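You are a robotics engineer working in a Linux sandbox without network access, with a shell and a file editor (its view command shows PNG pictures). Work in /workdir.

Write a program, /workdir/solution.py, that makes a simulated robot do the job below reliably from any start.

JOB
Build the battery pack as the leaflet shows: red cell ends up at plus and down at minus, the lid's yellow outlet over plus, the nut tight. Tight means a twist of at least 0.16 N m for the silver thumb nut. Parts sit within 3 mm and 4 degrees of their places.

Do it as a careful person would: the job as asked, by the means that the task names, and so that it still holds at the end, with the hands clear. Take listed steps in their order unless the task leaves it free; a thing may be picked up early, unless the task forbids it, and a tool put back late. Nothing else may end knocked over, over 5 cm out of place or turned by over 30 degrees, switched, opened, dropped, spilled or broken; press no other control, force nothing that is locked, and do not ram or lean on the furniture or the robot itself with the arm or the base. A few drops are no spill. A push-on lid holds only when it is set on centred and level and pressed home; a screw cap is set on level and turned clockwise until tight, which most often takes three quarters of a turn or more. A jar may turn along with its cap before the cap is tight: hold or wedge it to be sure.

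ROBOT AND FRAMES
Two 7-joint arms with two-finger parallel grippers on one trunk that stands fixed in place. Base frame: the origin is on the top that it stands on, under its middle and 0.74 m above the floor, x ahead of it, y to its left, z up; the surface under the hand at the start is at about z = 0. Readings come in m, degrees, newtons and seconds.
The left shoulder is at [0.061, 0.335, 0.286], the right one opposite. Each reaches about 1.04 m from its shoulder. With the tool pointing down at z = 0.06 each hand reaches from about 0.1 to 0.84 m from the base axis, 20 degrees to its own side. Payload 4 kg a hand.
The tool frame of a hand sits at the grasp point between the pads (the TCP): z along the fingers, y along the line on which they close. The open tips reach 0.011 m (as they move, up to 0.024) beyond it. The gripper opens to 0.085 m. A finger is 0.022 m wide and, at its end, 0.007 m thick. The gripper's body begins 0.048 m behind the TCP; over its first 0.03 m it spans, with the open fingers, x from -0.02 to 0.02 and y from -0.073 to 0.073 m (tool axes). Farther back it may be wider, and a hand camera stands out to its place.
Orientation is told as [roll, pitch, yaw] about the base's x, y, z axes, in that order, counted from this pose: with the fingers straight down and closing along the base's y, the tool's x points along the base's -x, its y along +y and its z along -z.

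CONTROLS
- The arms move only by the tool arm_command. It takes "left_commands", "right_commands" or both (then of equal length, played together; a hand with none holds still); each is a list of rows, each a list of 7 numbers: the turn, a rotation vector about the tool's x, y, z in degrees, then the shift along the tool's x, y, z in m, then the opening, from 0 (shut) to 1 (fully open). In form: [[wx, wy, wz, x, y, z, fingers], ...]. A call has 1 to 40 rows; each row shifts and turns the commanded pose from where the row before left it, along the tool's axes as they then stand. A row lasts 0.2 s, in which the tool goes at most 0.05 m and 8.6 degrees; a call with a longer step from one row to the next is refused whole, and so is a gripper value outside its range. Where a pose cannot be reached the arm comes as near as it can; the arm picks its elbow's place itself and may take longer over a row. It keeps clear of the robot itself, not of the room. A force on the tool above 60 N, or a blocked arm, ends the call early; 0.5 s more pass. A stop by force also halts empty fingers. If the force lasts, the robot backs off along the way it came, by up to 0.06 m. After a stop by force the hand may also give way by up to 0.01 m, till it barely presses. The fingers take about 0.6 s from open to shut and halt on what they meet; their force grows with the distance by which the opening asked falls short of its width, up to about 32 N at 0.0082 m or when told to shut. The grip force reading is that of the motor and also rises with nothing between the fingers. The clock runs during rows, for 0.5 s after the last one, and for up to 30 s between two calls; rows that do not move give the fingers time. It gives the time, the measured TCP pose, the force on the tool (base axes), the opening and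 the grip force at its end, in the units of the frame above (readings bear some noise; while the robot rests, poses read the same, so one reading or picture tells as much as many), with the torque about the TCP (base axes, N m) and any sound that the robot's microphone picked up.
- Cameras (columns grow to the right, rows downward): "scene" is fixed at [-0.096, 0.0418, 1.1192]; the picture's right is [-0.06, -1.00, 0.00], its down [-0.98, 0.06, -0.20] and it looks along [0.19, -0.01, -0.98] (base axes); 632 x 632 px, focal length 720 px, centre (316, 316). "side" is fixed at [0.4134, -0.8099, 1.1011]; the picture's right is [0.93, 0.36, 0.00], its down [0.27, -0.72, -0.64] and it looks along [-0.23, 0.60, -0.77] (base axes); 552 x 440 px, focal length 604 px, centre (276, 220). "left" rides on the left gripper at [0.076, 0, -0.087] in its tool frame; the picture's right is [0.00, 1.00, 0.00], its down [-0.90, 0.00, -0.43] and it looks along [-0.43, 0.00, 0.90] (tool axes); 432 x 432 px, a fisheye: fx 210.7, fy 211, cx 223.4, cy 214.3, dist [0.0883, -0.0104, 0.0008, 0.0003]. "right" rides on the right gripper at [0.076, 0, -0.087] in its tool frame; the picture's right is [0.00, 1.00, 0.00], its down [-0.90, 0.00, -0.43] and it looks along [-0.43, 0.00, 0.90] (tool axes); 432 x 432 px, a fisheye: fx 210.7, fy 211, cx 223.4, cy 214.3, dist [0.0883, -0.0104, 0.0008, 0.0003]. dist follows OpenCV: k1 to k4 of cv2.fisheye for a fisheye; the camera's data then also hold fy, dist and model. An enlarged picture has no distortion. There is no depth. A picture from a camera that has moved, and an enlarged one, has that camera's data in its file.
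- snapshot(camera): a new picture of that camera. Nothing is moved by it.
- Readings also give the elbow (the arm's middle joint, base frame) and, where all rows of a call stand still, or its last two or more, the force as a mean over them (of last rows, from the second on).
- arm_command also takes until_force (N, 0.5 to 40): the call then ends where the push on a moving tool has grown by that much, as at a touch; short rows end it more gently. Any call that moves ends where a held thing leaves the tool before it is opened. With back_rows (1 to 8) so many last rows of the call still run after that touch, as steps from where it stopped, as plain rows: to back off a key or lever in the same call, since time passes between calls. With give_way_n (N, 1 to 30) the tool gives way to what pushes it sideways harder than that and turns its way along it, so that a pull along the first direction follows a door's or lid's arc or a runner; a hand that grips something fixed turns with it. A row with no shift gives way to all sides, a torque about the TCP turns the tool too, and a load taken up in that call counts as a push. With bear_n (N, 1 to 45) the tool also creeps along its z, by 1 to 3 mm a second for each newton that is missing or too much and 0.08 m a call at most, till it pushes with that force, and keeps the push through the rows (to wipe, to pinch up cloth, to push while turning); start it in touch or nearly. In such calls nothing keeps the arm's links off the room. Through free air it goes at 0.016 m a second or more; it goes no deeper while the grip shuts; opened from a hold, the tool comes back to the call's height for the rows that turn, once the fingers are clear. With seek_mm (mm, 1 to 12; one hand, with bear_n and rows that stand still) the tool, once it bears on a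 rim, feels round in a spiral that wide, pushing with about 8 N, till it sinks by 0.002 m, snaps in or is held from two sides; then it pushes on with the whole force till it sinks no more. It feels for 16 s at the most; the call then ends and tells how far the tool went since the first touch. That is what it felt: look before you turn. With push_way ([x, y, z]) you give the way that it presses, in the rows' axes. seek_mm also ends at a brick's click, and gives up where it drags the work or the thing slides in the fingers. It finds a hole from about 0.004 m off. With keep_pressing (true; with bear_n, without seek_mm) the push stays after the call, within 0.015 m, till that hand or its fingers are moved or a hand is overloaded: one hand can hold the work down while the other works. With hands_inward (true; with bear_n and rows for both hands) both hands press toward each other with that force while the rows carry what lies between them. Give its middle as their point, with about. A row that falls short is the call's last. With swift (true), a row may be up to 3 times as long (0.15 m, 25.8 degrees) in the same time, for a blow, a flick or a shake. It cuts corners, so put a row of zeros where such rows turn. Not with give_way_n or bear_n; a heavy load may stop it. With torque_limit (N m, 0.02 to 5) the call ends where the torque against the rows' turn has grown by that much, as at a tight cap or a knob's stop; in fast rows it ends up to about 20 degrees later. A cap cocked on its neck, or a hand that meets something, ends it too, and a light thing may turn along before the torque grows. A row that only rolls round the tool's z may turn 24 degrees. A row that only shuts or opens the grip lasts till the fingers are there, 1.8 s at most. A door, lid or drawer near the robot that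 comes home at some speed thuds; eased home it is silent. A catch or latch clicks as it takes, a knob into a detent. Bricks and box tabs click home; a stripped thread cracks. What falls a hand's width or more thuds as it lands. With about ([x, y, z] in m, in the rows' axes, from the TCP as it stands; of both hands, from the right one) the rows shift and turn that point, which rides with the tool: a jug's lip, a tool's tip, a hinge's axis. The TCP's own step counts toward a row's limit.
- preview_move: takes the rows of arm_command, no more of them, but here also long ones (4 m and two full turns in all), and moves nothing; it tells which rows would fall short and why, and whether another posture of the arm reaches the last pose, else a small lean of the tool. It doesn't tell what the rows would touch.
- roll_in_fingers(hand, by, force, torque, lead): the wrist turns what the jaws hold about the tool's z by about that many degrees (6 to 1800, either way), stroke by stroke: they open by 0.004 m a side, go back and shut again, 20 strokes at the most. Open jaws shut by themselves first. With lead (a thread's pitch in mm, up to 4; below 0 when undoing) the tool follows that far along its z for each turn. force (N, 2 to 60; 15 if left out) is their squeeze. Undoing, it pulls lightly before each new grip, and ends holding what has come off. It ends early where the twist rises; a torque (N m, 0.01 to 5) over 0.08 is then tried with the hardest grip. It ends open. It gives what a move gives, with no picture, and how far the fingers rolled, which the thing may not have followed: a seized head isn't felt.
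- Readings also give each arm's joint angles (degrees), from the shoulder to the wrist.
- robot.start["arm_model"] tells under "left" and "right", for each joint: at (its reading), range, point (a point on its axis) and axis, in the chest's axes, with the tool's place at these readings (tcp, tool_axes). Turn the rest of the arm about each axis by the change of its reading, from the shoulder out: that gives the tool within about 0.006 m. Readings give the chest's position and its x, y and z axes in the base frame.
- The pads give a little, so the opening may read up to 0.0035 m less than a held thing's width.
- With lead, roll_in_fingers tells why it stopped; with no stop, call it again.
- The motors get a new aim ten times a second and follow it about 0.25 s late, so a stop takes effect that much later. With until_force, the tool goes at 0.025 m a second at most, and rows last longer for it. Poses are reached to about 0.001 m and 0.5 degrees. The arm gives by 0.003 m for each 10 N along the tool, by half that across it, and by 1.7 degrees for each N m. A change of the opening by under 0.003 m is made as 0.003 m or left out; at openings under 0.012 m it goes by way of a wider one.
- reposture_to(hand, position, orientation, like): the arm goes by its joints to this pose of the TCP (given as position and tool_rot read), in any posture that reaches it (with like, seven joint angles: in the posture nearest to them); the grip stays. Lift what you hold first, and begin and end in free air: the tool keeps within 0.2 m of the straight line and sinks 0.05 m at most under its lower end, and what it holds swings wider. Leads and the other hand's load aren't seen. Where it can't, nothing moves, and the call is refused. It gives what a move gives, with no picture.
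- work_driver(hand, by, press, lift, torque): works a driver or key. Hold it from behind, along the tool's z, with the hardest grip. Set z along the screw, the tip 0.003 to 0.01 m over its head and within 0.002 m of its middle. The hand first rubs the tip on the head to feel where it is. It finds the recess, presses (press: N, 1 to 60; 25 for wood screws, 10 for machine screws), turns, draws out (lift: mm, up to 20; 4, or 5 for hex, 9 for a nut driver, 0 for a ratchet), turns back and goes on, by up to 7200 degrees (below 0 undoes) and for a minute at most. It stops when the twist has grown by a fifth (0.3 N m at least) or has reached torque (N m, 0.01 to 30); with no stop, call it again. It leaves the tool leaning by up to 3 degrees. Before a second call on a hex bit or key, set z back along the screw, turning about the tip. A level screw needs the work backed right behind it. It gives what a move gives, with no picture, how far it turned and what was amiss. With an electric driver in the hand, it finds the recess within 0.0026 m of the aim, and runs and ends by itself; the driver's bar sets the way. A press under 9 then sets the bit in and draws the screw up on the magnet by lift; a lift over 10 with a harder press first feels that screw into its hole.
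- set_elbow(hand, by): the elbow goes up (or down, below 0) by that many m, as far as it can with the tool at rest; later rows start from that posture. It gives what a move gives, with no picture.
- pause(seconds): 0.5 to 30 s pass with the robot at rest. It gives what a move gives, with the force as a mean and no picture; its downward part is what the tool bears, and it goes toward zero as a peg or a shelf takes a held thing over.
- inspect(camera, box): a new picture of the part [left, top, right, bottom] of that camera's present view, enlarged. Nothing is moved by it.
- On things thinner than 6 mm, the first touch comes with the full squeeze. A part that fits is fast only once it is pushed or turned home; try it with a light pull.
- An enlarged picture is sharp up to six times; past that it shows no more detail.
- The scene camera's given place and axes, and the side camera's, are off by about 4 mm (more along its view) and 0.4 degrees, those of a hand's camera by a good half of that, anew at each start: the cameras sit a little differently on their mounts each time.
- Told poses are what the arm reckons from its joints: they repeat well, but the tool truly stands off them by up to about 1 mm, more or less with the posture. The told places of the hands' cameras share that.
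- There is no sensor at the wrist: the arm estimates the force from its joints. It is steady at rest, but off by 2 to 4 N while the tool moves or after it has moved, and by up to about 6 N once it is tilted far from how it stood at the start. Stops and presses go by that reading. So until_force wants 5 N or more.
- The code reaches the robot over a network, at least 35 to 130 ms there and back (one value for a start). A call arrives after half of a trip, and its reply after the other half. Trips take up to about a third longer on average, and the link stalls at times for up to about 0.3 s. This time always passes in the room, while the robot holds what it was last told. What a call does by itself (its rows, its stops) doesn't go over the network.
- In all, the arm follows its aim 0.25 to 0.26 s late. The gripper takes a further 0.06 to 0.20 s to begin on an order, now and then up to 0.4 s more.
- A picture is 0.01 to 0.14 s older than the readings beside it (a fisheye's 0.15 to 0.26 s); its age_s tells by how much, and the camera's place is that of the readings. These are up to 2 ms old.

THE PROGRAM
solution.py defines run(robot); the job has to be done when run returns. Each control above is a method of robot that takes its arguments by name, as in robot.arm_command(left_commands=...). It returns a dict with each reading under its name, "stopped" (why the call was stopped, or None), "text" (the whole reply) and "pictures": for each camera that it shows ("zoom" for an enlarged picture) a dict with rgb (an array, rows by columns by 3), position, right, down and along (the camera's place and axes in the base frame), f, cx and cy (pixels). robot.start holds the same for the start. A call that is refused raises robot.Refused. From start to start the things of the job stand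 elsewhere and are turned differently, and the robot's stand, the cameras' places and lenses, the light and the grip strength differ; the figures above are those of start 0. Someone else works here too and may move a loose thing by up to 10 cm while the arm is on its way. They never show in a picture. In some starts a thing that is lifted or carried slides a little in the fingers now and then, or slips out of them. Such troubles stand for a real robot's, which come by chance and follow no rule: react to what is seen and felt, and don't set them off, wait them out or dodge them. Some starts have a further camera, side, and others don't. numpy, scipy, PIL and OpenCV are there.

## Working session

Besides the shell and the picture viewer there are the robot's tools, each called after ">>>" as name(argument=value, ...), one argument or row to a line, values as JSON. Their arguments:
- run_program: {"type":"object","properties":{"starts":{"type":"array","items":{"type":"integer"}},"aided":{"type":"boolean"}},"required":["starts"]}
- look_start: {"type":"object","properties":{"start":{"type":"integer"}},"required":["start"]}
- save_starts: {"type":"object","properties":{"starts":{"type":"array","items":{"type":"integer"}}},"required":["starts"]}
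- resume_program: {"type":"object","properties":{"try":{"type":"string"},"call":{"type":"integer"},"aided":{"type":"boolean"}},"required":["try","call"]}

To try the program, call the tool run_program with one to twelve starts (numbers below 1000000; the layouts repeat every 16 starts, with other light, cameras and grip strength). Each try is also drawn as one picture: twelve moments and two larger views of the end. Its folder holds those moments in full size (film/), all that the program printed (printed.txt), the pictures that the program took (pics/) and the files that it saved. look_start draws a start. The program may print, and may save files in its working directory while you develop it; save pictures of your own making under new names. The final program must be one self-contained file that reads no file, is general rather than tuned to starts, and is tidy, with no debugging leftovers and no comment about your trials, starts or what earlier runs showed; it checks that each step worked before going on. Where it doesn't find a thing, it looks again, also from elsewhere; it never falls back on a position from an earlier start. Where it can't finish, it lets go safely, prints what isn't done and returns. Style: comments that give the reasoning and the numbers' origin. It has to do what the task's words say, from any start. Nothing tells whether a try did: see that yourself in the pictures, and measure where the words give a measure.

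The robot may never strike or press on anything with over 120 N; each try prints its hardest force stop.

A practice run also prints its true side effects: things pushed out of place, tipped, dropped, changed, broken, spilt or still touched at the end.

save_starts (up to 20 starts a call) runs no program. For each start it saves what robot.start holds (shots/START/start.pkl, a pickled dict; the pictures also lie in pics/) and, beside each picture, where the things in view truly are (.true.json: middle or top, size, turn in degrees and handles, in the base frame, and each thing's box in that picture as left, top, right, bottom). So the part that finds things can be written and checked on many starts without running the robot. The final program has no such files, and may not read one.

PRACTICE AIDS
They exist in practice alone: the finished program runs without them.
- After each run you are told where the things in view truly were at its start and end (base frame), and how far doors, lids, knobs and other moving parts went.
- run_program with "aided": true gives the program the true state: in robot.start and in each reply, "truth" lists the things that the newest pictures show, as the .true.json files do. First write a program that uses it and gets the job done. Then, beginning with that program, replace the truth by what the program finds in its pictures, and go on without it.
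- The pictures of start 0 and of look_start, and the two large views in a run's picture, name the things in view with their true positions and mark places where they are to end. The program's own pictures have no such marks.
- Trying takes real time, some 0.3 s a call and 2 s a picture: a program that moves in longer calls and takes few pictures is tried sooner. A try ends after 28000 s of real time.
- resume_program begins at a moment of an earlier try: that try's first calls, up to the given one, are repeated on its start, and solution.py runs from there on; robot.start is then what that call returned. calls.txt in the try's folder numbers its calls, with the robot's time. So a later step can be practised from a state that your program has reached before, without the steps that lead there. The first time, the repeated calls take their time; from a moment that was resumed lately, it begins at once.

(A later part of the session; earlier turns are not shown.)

```bash
cd /workdir; cat dev/src/00_head.py dev/src/10_models.py
```

```text
"""Build the battery pack: four cells, the spacer, the lid and the thumb nut.

Each part is found by fitting a model of it to the pictures, looked at again
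from close by, gripped, measured in the fingers and only then set in. A part
that has fallen over, or cannot be taken straight, is first set down the right
way up on a free spot. Lengths are in metres and angles in degrees; a pose is a
4 x 4 matrix, in the base frame unless it says otherwise.
"""
import dataclasses
import functools
import heapq
import itertools

import cv2
import numpy as np
from scipy.optimize import least_squares
from scipy.spatial.transform import Rotation

# ------------------------------------------------------------------ geometry

X, Y, Z = np.eye(3)
norm = np.linalg.norm
inv = np.linalg.inv


def unit(v):
    return v / (norm(v, axis=-1, keepdims=True) + 1e-12)


def turn(axis, degrees):
    """The rotation by so many degrees (one number or several) about a unit axis."""
    return Rotation.from_rotvec(np.multiply.outer(degrees, axis), degrees=True).as_matrix()


def turn_vector(rotation):
    return Rotation.from_matrix(rotation).as_rotvec(degrees=True)


def angle(a, b):
    return np.degrees(np.arctan2(norm(np.cross(a, b)), a @ b))


def swing(a, b):
    """The least rotation that takes direction a to direction b."""
    return turn(unit(np.cross(a, b)), angle(a, b))


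def wrapped(degrees):
    return (degrees + 180) % 360 - 180


def pose(place=(0, 0, 0), rotation=np.eye(3)):
    """A pose, or a stack of poses from stacks of places or rotations."""
    place, rotation = np.asarray(place, float), np.asarray(rotation, float)
    out = np.zeros(np.broadcast_shapes(place.shape[:-1], rotation.shape[:-2]) + (4, 4))
    out[..., :3, :3], out[..., :3, 3], out[..., 3, 3] = rotation, place, 1
    return out


def carried(frame, points):
    return np.asarray(points) @ frame[:3, :3].T + frame[:3, 3]


def shifted(frame, by):
    return pose(by) @ frame


def nudged(frame, step, axes=np.eye(3)):
    """The pose shifted by step[:3] and turned about its origin by step[3:], in the given axes."""
    rotation = Rotation.from_rotvec(step[..., 3:] @ axes.T, degrees=True).as_matrix()
    return pose(frame[:3, 3] + step[..., :3] @ axes.T, rotation @ frame[:3, :3])


def bearing(v):
    return np.degrees(np.arctan2(v[1], v[0]))


def apart(a, b):
    """The level distance between two poses."""
    return norm(a[:2, 3] - b[:2, 3])


def corners(low, high):
    return np.array(list(itertools.product(*zip(low, high))), float)


# -------------------------------------------------------------------- models
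# Sizes are those of the parts, as measured in enlarged pictures. A model's
# origin is the middle of its main body, and z points up in the finished pack.

COLOURS = ("red", "green", "blue", "yellow", "orange", "black", "grey", "silver", "white", "wood")

CELL_RADIUS, CELL_HALF = 0.0105, 0.035
BAR_HALF_LENGTH, BAR_HALF_WIDTH = 0.0565, 0.014   # shell, spacer and lid share one outline
HOLES = (0.042, 0.0175, -0.0175, -0.042)          # along the row, from the outer plus
SHELL_TOP, SHELL_FOOT, POST_TOP = 0.034, 0.004, 0.094
RACK_TOP, RACK_HOLES = 0.030, (-0.069, -0.023, 0.023, 0.069)
LEAFLET_LEAN = 30


def steps(half, spacing):
    """The middles of equal pieces of -half..half, each about `spacing` long."""
    count = max(1, round(2 * half / spacing))
    return ((np.arange(count) + 0.5) / count * 2 - 1) * half


def around(count):
    return turn(Z, (np.arange(count) + 0.5) * 360 / count) @ X


class Model:
    """What a thing looks like (coloured spots and edge points) and how it can lie.

    A round model is always rolled about its z till its x faces the camera, so
    that its outline runs along its +y and -y sides.
    """

    def __init__(self, name, keys, low, high, least=0.4, is_round=False, spacing=0.004, grain=0.001):
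        self.name, self.keys, self.is_round = name, keys, is_round   # keys: its telling colours
        self.least = least   # the match from which it is believed; plain things need a higher one
        self.spacing, self.grain = spacing, grain   # of its points; of the pixels it is sought in
        self.low, self.high = np.array(low), np.array(high)
        self.spots = np.empty((0, 8))    # point, normal, weight, colour
        self.edges = np.empty((0, 13))   # point, tangent, the two faces' normals, length
        self.rests = []                  # (its direction that points up, its origin's height)

    def paint(self, colour, points, normals, area):
        rows = np.empty((len(points), 8))
        rows[:, :3], rows[:, 3:6] = points, normals
        rows[:, 6:] = area / len(points), COLOURS.index(colour)
        self.spots = np.vstack([self.spots, rows])

    def trace(self, points, tangents, face, other_face, length):
        rows = np.empty((len(points), 13))
        rows[:, :3], rows[:, 3:6], rows[:, 6:9], rows[:, 9:12] = points, tangents, face, other_face
        rows[:, 12] = length / len(points)
        self.edges = np.vstack([self.edges, rows])

    def patch(self, colour, middle, u, v, normal, stress=1.0, holes=()):
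        """A rectangle middle +- u +- v, less round holes given as (x, radius)."""
        spacing = 1.5 * self.spacing
        points = np.array([middle + a * unit(u) + b * unit(v)
                           for a in steps(norm(u), spacing) for b in steps(norm(v), spacing)])
        area = 4 * norm(u) * norm(v) * stress / len(points)
        for x, radius in holes:
            points = points[np.hypot(points[:, 0] - x, points[:, 1]) > radius + 0.001]
        self.paint(colour, points, normal, area * len(points))

    def block(self, colour, middle, half, stress=1.0, holes=(), rounding=0.003):
        """A box with rounded corners; the holes run through it along z."""
        for i, j, k in ((0, 1, 2), (1, 2, 0), (2, 0, 1)):
            a, b, c = np.eye(3)[[i, j, k]]
            for side in (-1, 1):
                self.patch(colour, middle + side * half[k] * c, half[i] * a, half[j] * b,
                           side * c, stress, holes if k == 2 else ())
            if k < 2:
                along = steps(half[k] - rounding, self.spacing)
                for s, t in itertools.product((-1, 1), repeat=2):
                    line = middle + s * half[i] * a + t * half[j] * b + np.outer(along, c)
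                    self.trace(line, c, s * a, t * b, 2 * half[k])

    def rim(self, middle, radius, normal, outer=False, stress=1.0):
        """A circle in a face; an outer rim also shows from the side."""
        out = around(int(np.clip(2 * np.pi * radius / self.spacing * 1.5, 12, 24)))
        self.trace(middle + radius * out, np.cross(Z, out), normal, out if outer else normal,
                   2 * np.pi * radius * stress)

    def ring(self, colour, middle, inner, outer, normal, stress=1.0):
        self.paint(colour, middle + (inner + outer) / 2 * around(10), normal,
                   np.pi * (outer ** 2 - inner ** 2) * stress)

    def mantle(self, colour, radius, z0, z1, stress=1.0):
        """The half of a cylinder's side that faces the camera, with its outline."""
        middle, half = (z0 + z1) / 2, (z1 - z0) / 2
        out = turn(Z, np.array([-50.0, -17, 17, 50])) @ X
        for z in middle + steps(half, 0.008):
            self.paint(colour, radius * out + z * Z, out, 2.5 * radius * min(0.008, 2 * half) * stress)
        for side in (-1, 1):
            line = side * radius * Y + np.outer(middle + steps(half, self.spacing), Z)
            self.trace(line, Z, unit(side * Y + 2 * X), unit(side * Y - 2 * X), 2 * half)


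def cell_model():
    """z points to the red end, which has a 14 mm band and the smaller metal disc."""
    r, h = CELL_RADIUS, CELL_HALF
    m = Model("cell", ("green", "red"), (-r, -r, -h), (r, r, h), is_round=True)
    m.mantle("green", r, -h, h - 0.014)
    m.mantle("red", r, h - 0.014, h, stress=2)
    m.ring("red", h * Z, 0.005, r, Z, stress=2)
    m.ring("green", -h * Z, 0.008, r, -Z, stress=2)
    m.ring("silver", -h * Z, 0, 0.008, -Z, stress=0.5)
    for side, disc in ((1, 0.0043), (-1, 0.008)):
        m.rim(side * (h - 0.0005) * Z, r + 0.0001, side * Z, outer=True)
        m.rim(side * h * Z, disc, side * Z)
    out = around(20)
    m.trace((h - 0.014) * Z + r * out, np.cross(Z, out), out, out, 2 * np.pi * r)
    m.rests = [(Z, h), (-Z, h), (X, r)]
    return m


def spacer_model():
    half = np.array([BAR_HALF_LENGTH, BAR_HALF_WIDTH, 0.0055])
    m = Model("spacer", ("blue",), -half, half)
    m.block("blue", np.zeros(3), half, holes=[(x, 0.0115) for x in HOLES] + [(0, 0.003)])
    for side in (-1, 1):
        for x in HOLES:
            m.rim([x, 0, side * half[2]], 0.0117, side * Z)
        m.rim(side * half[2] * Z, 0.00315, side * Z)
    m.rests = [(Z, half[2]), (Y, half[1]), (X, half[0])]
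    return m


def lid_model():
    """x points to the yellow outlet."""
    half = np.array([BAR_HALF_LENGTH, BAR_HALF_WIDTH, 0.007])
    m = Model("lid", ("grey",), -half, half + 0.008 * Z, 0.5)
    m.block("grey", np.zeros(3), half)
    # Nothing dark shows at the outlet, nor on the white lettering.
    x, y, z = m.spots[:, :3].T
    m.spots = m.spots[(m.spots[:, 5] < 0.5) | ((x < 0.036) & ((x > -0.018) | (abs(y) > 0.004)))]
    m.block("yellow", np.array([0.047, 0, 0.011]), np.array([0.004, 0.008, 0.004]),
            stress=5, rounding=0.001)
    m.spots = m.spots[(m.spots[:, 2] < 0) | (m.spots[:, 5] > -0.5)]
    for side in (-1, 1):
        m.rim(side * half[2] * Z, 0.0032, side * Z, stress=2)
    for x in HOLES:   # the pockets for the cells, black on black
        m.rim([x, 0, -half[2]], 0.0108, -Z, stress=0.3)
    # Upside down it rests on the outlet and the far end: 8 mm over 100 mm.
    m.rests = [(Z, half[2]), (turn(Y, -4.5) @ -Z, 0.0115), (Y, half[1]), (-Y, half[1]),
               (X, half[0]), (-X, half[0])]
    return m


def nut_model():
    """A knurled disc with a boss underneath."""
    r, boss, hole = 0.0123, 0.007, 0.00325
    top, under, foot = 0.0055, -0.0045, -0.0105
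    m = Model("nut", ("silver",), (-r, -r, foot), (r, r, top), 0.7, is_round=True, spacing=0.003, grain=0.0007)
    m.ring("silver", top * Z, 0.004, 0.008, Z)
    m.ring("silver", top * Z, 0.008, r, Z)
    m.ring("black", top * Z, 0, 0.002, Z, stress=6)
    m.ring("silver", under * Z, boss, r, -Z)
    m.ring("silver", foot * Z, hole, boss, -Z)
    m.ring("black", foot * Z, 0, 0.002, -Z, stress=6)
    m.mantle("silver", r, under, top)
    m.rim((top - 0.0003) * Z, r, Z, outer=True)
    m.rim(under * Z, r - 0.0002, -Z, outer=True, stress=0.5)
    m.rim(top * Z, hole, Z, stress=2)
    m.rim(foot * Z, boss, -Z)
    m.rim(foot * Z, hole, -Z, stress=2)
    # It can also lie on the edges of boss and disc together.
    m.rests = [(Z, -foot), (-Z, top), (X, r), (turn(Y, 48) @ Z, 0.0122)]
    return m


def shell_model():
    """The origin is the middle of the top face; an orange plate holds it."""
    low, high = (-BAR_HALF_LENGTH, -BAR_HALF_WIDTH, SHELL_FOOT - SHELL_TOP), (BAR_HALF_LENGTH, BAR_HALF_WIDTH, 0)
    m = Model("shell", ("orange",), low, high)
    m.patch("white", np.zeros(3), BAR_HALF_LENGTH * X, BAR_HALF_WIDTH * Y, Z,
            holes=[(x, 0.011) for x in HOLES] + [(0, 0.005)])
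    for x in HOLES:   # the lower edge of the chamfer shows best
        m.rim([x, 0, -0.0013], 0.0108, Z)
    for side in (-1, 1):
        m.trace(side * BAR_HALF_WIDTH * Y + np.outer(steps(0.052, 0.004), X), X, -side * Y, -side * Y, 0.1)
        m.trace(side * BAR_HALF_LENGTH * X + np.outer(steps(0.010, 0.004), Y), Y, -side * X, -side * X, 0.02)
        m.patch("orange", [side * 0.069, 0, low[2]], 0.006 * X, 0.012 * Y, Z)
        m.patch("orange", [0, side * 0.021, low[2]], 0.06 * X, 0.003 * Y, Z, stress=0.5)
    m.rests = [(Z, SHELL_TOP)]
    return m


def rack_model():
    half = np.array([0.09, 0.022, RACK_TOP / 2])
    m = Model("rack", ("wood",), -half, half, 0.55, spacing=0.005)
    m.block("wood", np.zeros(3), half, holes=[(x, 0.012) for x in RACK_HOLES])
    for x in RACK_HOLES:
        m.rim([x, 0, half[2]], 0.011, Z)
    m.rests = [(Z, half[2])]
    return m


def leaflet_model():
    """The origin is the middle of the printed face; what props it up lies behind, in -z."""
    half = np.array([0.21, 0.1485, 0.0005])
    m = Model("leaflet", ("white",), (-0.21, -0.1485, -0.16), half, spacing=0.015, grain=0.004)
    m.patch("white", np.zeros(3), half[0] * X, half[1] * Y, Z, stress=0.05)
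    for side in (-1, 1):   # the margins are blank
        m.patch("white", side * 0.205 * X, 0.004 * X, half[1] * Y, Z)
        m.trace(side * half[0] * X + np.outer(steps(half[1], 0.012), Y), Y, Z, unit(side * X - 9 * Z), 0.3)
    m.patch("white", -0.144 * Y, half[0] * X, 0.004 * Y, Z)
    m.trace(-half[1] * Y + np.outer(steps(half[0], 0.012), X), X, Z, unit(-Y - 9 * Z), 0.6)
    m.rests = [(turn(X, LEAFLET_LEAN - 90) @ Z, 0.132)]
    return m


CELL, SPACER, LID, NUT = cell_model(), spacer_model(), lid_model(), nut_model()
SHELL, RACK, LEAFLET = shell_model(), rack_model(), leaflet_model()
OUTLET = Model("outlet", ("yellow",), (0, 0, 0), (0.008, 0.016, 0.008))


@dataclasses.dataclass(eq=False)
class Thing:
    model: Model
    pose: np.ndarray
    match: float = 1.0    # how well its picture agreed with the model, 0 to 1
    floor: float = -1.0   # the height under which a hole hides it

    @property
    def place(self):
        return self.pose[:3, 3]

    @property
    def up(self):
        """Its own direction that now points up."""
        return self.pose[2, :3]
```

```bash
cd /workdir; cat dev/src/20_vision.py
```

```text
# -------------------------------------------------------------------- vision


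def over(value, level, width):
    """A soft test of value > level."""
    return np.clip((value - level) / width + 0.5, 0, 1)


def colour_maps(rgb):
    """How well each pixel agrees with each of COLOURS.

    The log ratios u = red / green and v = blue / green hardly change with the
    light. They are near (1.2, -0.1) for red, (0.65, -0.65) orange, (-0.7, -0.6)
    green, (-0.6, 0.3) the spacer, (-0.2, 0.1) the mat, (0.1, -1.2) yellow and
    (0.15, -0.3) wood; the limits lie about halfway between neighbours. Glare
    pales red and blue, and so does shade with blue, so there the limits ease.
    """
    red, green, blue = np.moveaxis(np.log(rgb + 10), -1, 0)
    u, v, level = red - green, blue - green, rgb.max(axis=-1)
    neutral = over(v - u, -0.26, 0.14) * over(u - v, -0.2, 0.14) * over(u + v, -0.25, 0.2) * over(-u, -0.25, 0.2)
    maps = dict(
        red=over(u + (level - 180).clip(0) / 250, 0.5, 0.3) * over(u + 1.8 * v, 0.15, 0.4),
        green=over(-u, 0.2, 0.2) * over(-v, 0.15, 0.2),
        blue=over(v - u, np.interp(level, (40, 120, 200), (0.42, 0.62, 0.33)), 0.2) * over(v, 0.08, 0.1),
        yellow=over(-v, 0.65, 0.3) * over(-u, -0.32, 0.15) * over(u, -0.15, 0.1) * over(level, 90, 40),
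        orange=over(u, 0.42, 0.15) * over(-u - 1.8 * v, -0.15, 0.4),
        black=over(-level, -90, 50),
        grey=neutral * over(-level, -175, 50),   # the black lid, also in glare
        silver=neutral * over(level, 85, 50),
        white=neutral * over(level, 125, 60),
        wood=over(u - v, 0.25, 0.14) * over(-u, -0.45, 0.15) * over(u, 0.02, 0.08))
    return np.stack([maps[name] for name in COLOURS]).astype(np.float32)


def blurred(image, sigma):
    return cv2.GaussianBlur(image, (0, 0), sigma)


def camera_frame(picture):
    axes = np.array([picture["right"], picture["down"], picture["along"]]).T
    return pose(picture["position"], Rotation.from_matrix(axes).as_matrix())


class View:
    """A pinhole picture and its camera; `focus` is the point whose distance sets the scale."""

    def __init__(self, picture, focus, mount=np.eye(4), gains=(1, 1, 1), blinds=()):
        self.rgb, self.focus = np.float32(picture["rgb"]) * np.float32(gains), np.asarray(focus, float)
        self.frame = camera_frame(picture) @ mount
        self.lens = np.array([[picture["f"], 0, picture["cx"]], [0, picture["f"], picture["cy"]], [0, 0, 1]])
        self.eye = self.frame[:3, 3]
        self.pixel = (self.focus - self.eye) @ self.frame[:3, 2] / picture["f"]   # metres
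        self.tones = blurred(np.log(self.rgb + 25), 0.8)
        # Pixels that the robot itself covers, and those at the border, tell nothing.
        self.shown = np.zeros(self.rgb.shape[:2], np.uint8)
        self.shown[2:-2, 2:-2] = 1
        self.layers = {}
        for points in blinds:
            self.hide(points)

    def hide(self, points):
        """Leaves out what lies behind the convex body with these corners."""
        cv2.fillConvexPoly(self.shown, cv2.convexHull(self.project(points).astype(np.int32)), 0)
        self.layers.clear()

    def matrix(self, mount=np.eye(4)):
        return self.lens @ inv(self.frame @ mount)[:3]

    def project(self, points, mount=np.eye(4)):
        matrix = self.matrix(mount)
        image = np.atleast_2d(points) @ matrix[:, :3].T + matrix[:, 3]
        return image[:, :2] / np.maximum(image[:, 2:], 0.005)

    def shows(self, points):
        height, width = self.shown.shape
        u, v = np.rint(np.clip(self.project(points), 0, [width - 1, height - 1])).astype(int).T
        return self.shown[v, u] > 0

    def at_height(self, pixel, z):
        ray = self.frame[:3, :3] @ inv(self.lens) @ [*pixel, 1]
        return self.eye + ray * (z - self.eye[2]) / min(ray[2], -1e-3)

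    def match(self, thing):
        return self.layer(thing.model.grain).rate(thing.model, thing.pose[None], thing.floor)[0]

    def colour(self, name, points):
        layer = self.layer(0.001)
        index, _ = layer.locate(layer.matrix[None], points)
        return layer.colours[COLOURS.index(name)].take(index).mean()

    def balance(self, shell):
        """The gains that make the shell's top the slightly warm white that it is."""
        spots = SHELL.spots[SHELL.spots[:, 7] == COLOURS.index("white"), :3]
        pixels = np.float32(self.project(carried(shell.pose, spots)))
        samples = cv2.remap(self.rgb, pixels[None], None, cv2.INTER_NEAREST)[0]
        white = samples[samples[:, 2] >= np.median(samples[:, 2])].mean(0) + 1
        return np.clip(np.array([1.02, 1, 0.95]) * white[1] / white, 0.85, 1.18)

    def layer(self, grain, smear=0.0):
        """The colour maps and the edge field, at `grain` metres a pixel if the picture is finer."""
        if (grain, smear) not in self.layers:
            self.layers[grain, smear] = Layer(self, min(1.0, self.pixel / grain), smear)
        return self.layers[grain, smear]


class Layer:
    """A view made ready for rating many poses at once."""

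    def __init__(self, view, scale, smear):
        size = max(8, round(view.rgb.shape[1] * scale)), max(8, round(view.rgb.shape[0] * scale))
        rgb = cv2.resize(view.rgb, size, interpolation=cv2.INTER_AREA)
        sx, sy = size[0] / view.rgb.shape[1], size[1] / view.rgb.shape[0]
        self.shrink = np.array([[sx, 0, (sx - 1) / 2], [0, sy, (sy - 1) / 2], [0, 0, 1]])
        self.matrix, self.eye, self.size = self.shrink @ view.matrix(), view.eye, size
        self.pixel = view.pixel / sx
        self.shown = cv2.resize(view.shown, size, interpolation=cv2.INTER_NEAREST).astype(np.float32)
        self.shown[[0, -1]] = self.shown[:, [0, -1]] = 0
        self.colours = colour_maps(rgb)
        # Edges are kept as vectors of twice their angle, so that either polarity
        # counts alike, and level off with contrast, so that faint ones count too.
        tones = blurred(np.log(rgb + 25), 0.6)
        gx, gy = (cv2.Sobel(tones, cv2.CV_32F, *order, scale=1 / 8) for order in ((1, 0), (0, 1)))
        field = np.stack([(gy * gy - gx * gx).mean(-1), (-2 * gx * gy).mean(-1)])
        self.field = field / ((gx * gx + gy * gy).mean(-1) + 0.035 ** 2)
        if smear:
            sigma = smear / self.pixel
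            self.colours = np.stack([blurred(plane, sigma) for plane in self.colours])
            self.field = np.stack([blurred(plane, sigma) for plane in self.field]) * float(np.hypot(1, sigma / 1.5))

    def locate(self, matrices, points):
        """Flat pixel indices of the points under each matrix, and their homogeneous places."""
        image = matrices[..., :3] @ points.T + matrices[..., 3:]
        depth = np.maximum(image[:, 2], 0.005)
        u = np.clip(image[:, 0] / depth + 0.5, 0, self.size[0] - 1).astype(np.intp)
        v = np.clip(image[:, 1] / depth + 0.5, 0, self.size[1] - 1).astype(np.intp)
        return v * self.size[0] + u, image

    def rate(self, model, poses, floor=-1.0, thin=1):
        """Agreement, 0 to 1, of the model's colours and edges with the picture at each pose."""
        poses = facing(model, poses, self.eye).astype(np.float32)
        matrices = self.matrix.astype(np.float32) @ poses
        eye = np.einsum("nji,nj->ni", poses[:, :3, :3], self.eye.astype(np.float32) - poses[:, :3, 3])

        def frontal(points, normals):
            return (eye @ normals.T - (points * normals).sum(1)) / norm(eye, axis=1, keepdims=True)

        def mean(points, index, weight, value):
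            # What is hidden is mostly forgiven, up to about half of the whole.
            weight = weight * (poses[:, 2, :3] @ points.T + poses[:, 2, 3:] > floor)
            seen = weight * self.shown.take(index)
            whole = weight.sum(1) + 1e-12
            return (seen * value).sum(1) / np.maximum(0.75 * seen.sum(1) + 0.25 * whole, 0.65 * whole)

        spots = model.spots[::thin].astype(np.float32)
        index, _ = self.locate(matrices, spots[:, :3])
        value = self.colours.take(index + spots[:, 7].astype(np.intp) * self.shown.size)
        cosine = np.maximum(frontal(spots[:, :3], spots[:, 3:6]), 0)
        weight = spots[:, 6] * cosine
        if model is NUT:   # polished metal is only sure to be bright where it mirrors the ceiling
            up = poses[:, 2, :3]
            rising = 2 * cosine * (up @ spots[:, 3:6].T) - (up * unit(eye)).sum(1, keepdims=True)
            weight = weight * np.clip(0.5 + 2 * rising, 0.1, 1)
        colour = mean(spots[:, :3], index, weight, value)

        edges = model.edges[::thin].astype(np.float32)
        points = edges[:, :3]
        index, image = self.locate(matrices, points)
        along = matrices[..., :3] @ edges[:, 3:6].T
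        du, dv = ((along[:, i] * image[:, 2] - image[:, i] * along[:, 2]) for i in (0, 1))
        length = du * du + dv * dv + 1e-12
        value = (self.field[0].take(index) * (du * du - dv * dv) + self.field[1].take(index) * 2 * du * dv) / length
        one, other = frontal(points, edges[:, 6:9]) > 0, frontal(points, edges[:, 9:12]) > 0
        # On the outline, where only one face shows, the model's colour has to end.
        beyond, _ = self.locate(matrices, points + model.spacing * unit(edges[:, 6:9] + edges[:, 9:12]))
        value = value - 0.7 * (one != other) * self.colours[COLOURS.index(model.keys[0])].take(beyond)
        outline = mean(points, index, (one | other) * edges[:, 12] * np.sqrt(length), value)
        return colour * (0.2 + 0.8 * outline)

    def seeds(self, model, most):
        """Pixels of the view at which the model's key colours stand out on its scale."""
        key = self.colours[[COLOURS.index(name) for name in model.keys]].max(0) * self.shown
        size = model.high - model.low
        sigma = 0.25 * np.sqrt(size.max() * np.median(size)) / self.pixel
        contrast = blurred(key, sigma) - blurred(key, 2.5 * sigma)
        span = 2 * int(0.7 * sigma) + 3
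        v, u = np.nonzero((contrast >= cv2.dilate(contrast, np.ones((span, span)))) & (contrast > 0.03))
        order = np.argsort(-contrast[v, u])[:most]
        return (np.c_[u, v, np.ones(len(u))][order] @ inv(self.shrink).T)[:, :2]


def facing(model, poses, eye):
    """The poses, with a round model rolled to face the camera."""
    if not model.is_round:
        return poses
    axis, toward = poses[..., :3, 2], eye - poses[..., :3, 3]
    side = unit(np.cross(axis, toward + 1e-7 * X))
    return pose(poses[..., :3, 3], np.stack([np.cross(side, axis), side, axis], axis=-1))


def resting(up):
    """A rotation that makes the direction `up` point up."""
    return turn(X, 180) if up[2] < -0.9999 else swing(up, Z)


def search(view, thing, spread, axes=np.eye(3), grounded=False):
    """The best pose near the thing's; `spread` is the doubt in its three shifts and turns.

    A cloud of guesses is rated, and the next cloud is drawn more narrowly
    round the best few. In a wide search the first clouds are rated on a
    smeared copy of the picture, where a near miss still counts. A grounded
    guess is lowered till it touches the table.
    """
    model, spread = thing.model, np.array(spread, float)
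    random = np.random.default_rng(0)
    any_way, wide = spread[5] >= 180, spread[0] > 0.005
    count = 200 if not spread[3:].any() else 1200 if wide and not model.is_round else 600
    guesses = random.normal(0, spread, (count, 6))
    guesses[0] = 0
    width = np.minimum(spread, 30) / 2.5
    for rank in range(7):
        poses = nudged(thing.pose, guesses, axes)
        if grounded:
            poses[:, 2, 3] = -(poses[:, 2, :3] @ model.edges[:, :3].T).min(1)
        layer = view.layer(model.grain, smear=2 * model.grain * (wide and rank < 3))
        match = layer.rate(model, poses, thing.floor, thin=3 if rank < 4 else 1)
        order = np.argsort(-match)
        if rank == 3 and match[order[0]] < 0.12:
            break
        best = guesses[order[:max(2, 20 - 4 * rank)]]
        fresh = best[random.integers(len(best), size=count // (3 if rank < 3 else 6))]
        guesses = np.vstack([best, fresh + random.normal(0, width, fresh.shape)])
        if any_way and not model.is_round:
            # A long part also fits fairly well end for end, or a hole further along.
            slide = np.r_[poses[order[0], :2, 0], np.zeros(4)] * spread[0]
            guesses = np.vstack([guesses, best + [0, 0, 0, 0, 0, 180],
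                                 best[0] + np.outer(np.linspace(-4, 4, 61), slide)])
        width = width * 0.6
    return Thing(model, poses[order[0]], match[order[0]], thing.floor)


def inside(thing, point, margin=0.0):
    """Whether the point lies over or under a level thing's outline."""
    local = carried(inv(thing.pose), point)[:2]
    return np.all(local > thing.model.low[:2] - margin) and np.all(local < thing.model.high[:2] + margin)


def distinct(things):
    """The best of each group of matches that claim the same room."""
    kept = []
    for thing in sorted(things, key=lambda t: -t.match):
        if not any(clash(thing, other) for other in kept):
            kept.append(thing)
    return kept


def spine(thing):
    """Points along a thing's longest axis."""
    size = thing.model.high - thing.model.low
    return carried(thing.pose, np.outer(np.linspace(-0.4, 0.4, 9), size * (size == size.max())))


def clash(a, b):
    if a.model is b.model is LEAFLET:
        return apart(a.pose, b.pose) < 0.35
    gaps = norm(spine(a)[:, None] - spine(b)[None], axis=2)
    return gaps.min() < (0.017 if a.model is b.model else 0.011) or apart(a.pose, b.pose) < 0.012


def detect(view, model, supports=(), expected=(), most=12):
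    """Matches of the model in the view, best first.

    Each seed is tried in every way that the model can rest, on the table and
    on or in those `supports` (thing, height of its top, depth of its holes)
    that lie under it.
    """
    size = (model.high - model.low).max()
    found = []
    layer = view.layer(model.grain)
    seeds = [*layer.seeds(model, most), *(view.project(place)[0] for place in expected)]
    if model is RACK:   # it is the colour of the table, but the cells in it stand out
        seeds += [*layer.seeds(CELL, 5)]
    if model is LID:    # shadows are as dark, but its outlet stands out
        seeds += [*layer.seeds(OUTLET, 2)]
    for pixel in seeds:
        trials = []
        for (up, height), (holder, top, depth) in itertools.product(model.rests, [(None, 0, 0), *supports]):
            sunk = model is CELL and up[2] != 0 and depth > 0
            place = view.at_height(pixel, height + top - sunk * depth)
            if holder is None or inside(holder, place, 0.02):
                start = Thing(model, pose(place, resting(up)), floor=top if sunk else -1)
                any_way = not (model.is_round and abs(up[2]) == 1)
                trial = search(view, start, (0.15 * size, 0.15 * size, 0, 0, 0, 180 * any_way))
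                if (inside(holder, trial.place) if holder else
                        not any(inside(other, trial.place, -0.003) for other, _, _ in supports)):
                    trials.append(trial)
        # From afar a nut looks much the same however it lies; the usual way goes first.
        found += sorted(trials, key=lambda t: -t.match - 0.05 * (abs(t.up[2]) > 0.99))[:1]
    return distinct(found)


def detect_leaflets(view, shell):
    """Leaflets stand behind the work and face the robot; arms and wall are as white, so no seeds."""
    (up, height), = LEAFLET.rests
    guesses = [Thing(LEAFLET, pose([shell.place[0] + 0.27, shell.place[1] + dy, height], turn(Z, -90) @ resting(up)))
               for dy in np.arange(-0.8, 0.81, 0.1)]
    return distinct([search(view, guess, (0.05, 0.05, 0, 0, 0, 8)) for guess in guesses])


def find_edges(view, model, at, reach, floor, mount):
    """The model's visible edge points, the picture's edges within `reach` of them, and their normals."""
    points, tangents = carried(at, model.edges[:, :3]), model.edges[:, 3:6] @ at[:3, :3].T
    toward = unit(view.eye - points)
    frontal = np.maximum(*[(model.edges[:, i:i + 3] @ at[:3, :3].T * toward).sum(1) for i in (6, 9)])
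    keep = ((frontal > 0.02) & (points[:, 2] > floor) & view.shows(points)
            & (norm(np.cross(tangents, toward), axis=1) > 0.15))
    if not keep.any():
        return np.empty((0, 3)), np.empty((0, 2)), np.empty((0, 2))
    pixels = view.project(points[keep], mount)
    along = unit(view.project(points[keep] + 1e-4 * tangents[keep], mount) - pixels)
    across = along[:, ::-1] * [1, -1]
    reach = max(reach / view.pixel, 1.5)
    offsets = np.arange(-reach - 1.5, reach + 1.6, 0.5)
    profile = 0
    for slide in (-1.5, 0, 1.5):
        line = (pixels + slide * along)[:, None] + offsets[:, None] * across[:, None]
        profile = profile + cv2.remap(view.tones, line.astype(np.float32), None, cv2.INTER_CUBIC) / 3
    slope, offsets = norm(profile[:, 4:] - profile[:, :-4], axis=2), offsets[2:-2]
    # Of several edges the strong and near one is taken; a parabola gives its exact place.
    peak = (slope[:, 1:-1] >= slope[:, :-2]) & (slope[:, 1:-1] > slope[:, 2:]) & (slope[:, 1:-1] > 0.06)
    worth = peak * np.sqrt(slope[:, 1:-1]) * np.exp(-(offsets[1:-1] / reach) ** 2)
    index, rows = worth.argmax(1) + 1, np.arange(len(pixels))
    a, b, c = (slope[rows, index + i] for i in (-1, 0, 1))
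    offset = offsets[index] + 0.25 * (a - c) / np.minimum(a - 2 * b + c, -1e-9)
    good = worth.max(1) > 0
    return model.edges[keep, :3][good], (pixels + offset[:, None] * across)[good], across[good]


def snugness(view, thing):
    """How many of the thing's edge points lie within about 0.25 mm of an edge in the picture."""
    at = facing(thing.model, thing.pose, view.eye)
    points, pixels, across = find_edges(view, thing.model, at, 0.0005, thing.floor, np.eye(4))
    error = ((view.project(carried(at, points)) - pixels) * across).sum(1) * view.pixel
    return np.exp(-(error / 0.00025) ** 2).sum()


def fit(thing, views, doubt, axes=np.eye(3), mount_doubt=np.zeros(6), reach=0.003, guides=()):
    """The thing moved till its edges lie on those of the pictures, and the camera's correction.

    `doubt` tells how far it may be off in each of the three shifts and turns,
    in `axes`; `mount_doubt` the same for the camera on its mount. Where the views
    disagree at first, `guides` gives the pose at which each one shows the thing.
    """
    model, doubts = thing.model, np.r_[doubt, mount_doubt]
    free = doubts > 0
    start = facing(model, thing.pose, views[0].eye)

    def unpack(values):
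        step = np.zeros(12)
        step[free] = values * doubts[free]
        return nudged(start, step[:6], axes), nudged(np.eye(4), step[6:])

    def misfit(values, found, noise):
        at, mount = unpack(values)
        parts = [values]
        for view, (points, pixels, across) in zip(views, found):
            # Edge errors are mostly shared, so that a picture counts as some 20
            # measurements; Cauchy's loss mutes the edges of other things.
            error = ((view.project(carried(at, points), mount) - pixels) * across).sum(1)
            error = error / max(noise / view.pixel, 0.4)
            parts.append(np.sign(error) * np.sqrt(np.log1p(error ** 2) * 20 / max(len(error), 20)))
        return np.concatenate(parts)

    values = np.zeros(free.sum())
    for window in np.geomspace(reach, reach / 4, 4):
        at, mount = unpack(values)
        found = [find_edges(view, model, guide, window, thing.floor, mount)
                 for view, guide in zip(views, guides or [at] * len(views))]
        values = least_squares(misfit, values, args=(found, 0.003 if guides else window / 5), max_nfev=8).x
        guides = ()
    at, mount = unpack(values)
    return Thing(model, at, thing.match, thing.floor), mount


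class Camera:
    """A fixed camera, or that of a hand."""

    def __init__(self, robot, name, blinds, arm=None):
        self.robot, self.name, self.blinds, self.arm = robot, name, blinds, arm
        self.data = robot.start["pictures"][name]
        self.frame = camera_frame(self.data)
        if arm:
            self.frame = inv(arm.tool) @ self.frame
        self.mount, self.gains = np.eye(4), np.ones(3)   # corrections, found at the shell

    def look(self, focus, half):
        """An enlarged view of what lies within `half` of the focus, or None if that is out of sight."""
        data = self.data
        x, y, z = carried(inv(self.arm.tool @ self.frame if self.arm else self.frame), focus)
        off_axis = np.arctan2(np.hypot(x, y), z)
        radius = np.tan(min(off_axis, 1.5))
        if data.get("model") == "fisheye":
            radius = off_axis * (1 + np.polyval([*data["dist"][::-1], 0], off_axis ** 2))
        middle = np.array([data["cx"], data["cy"]]) + data["f"] * radius * unit(np.array([x, y]))
        size = np.array(data["rgb"].shape[1::-1])
        span = min(2 * data["f"] * np.arctan(half / norm([x, y, z])), size.min())
        if np.any(abs(middle - size / 2) > size / 2 + span / 4):
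            return None
        corner = np.clip(middle - span / 2, 0, size - span)
        return self.enlarged([*corner, *(corner + span)], focus)

    def look_wide(self):
        """All that a fixed camera sees."""
        along = self.frame[:3, 2]
        focus = self.frame[:3, 3] - along * self.frame[2, 3] / min(along[2], -0.2)
        return self.enlarged([0, 0, *self.data["rgb"].shape[1::-1]], focus)

    def enlarged(self, box, focus):
        picture = self.robot.inspect(camera=self.name, box=[int(edge) for edge in box])["pictures"]["zoom"]
        return View(picture, focus, self.mount, self.gains, self.blinds())
```

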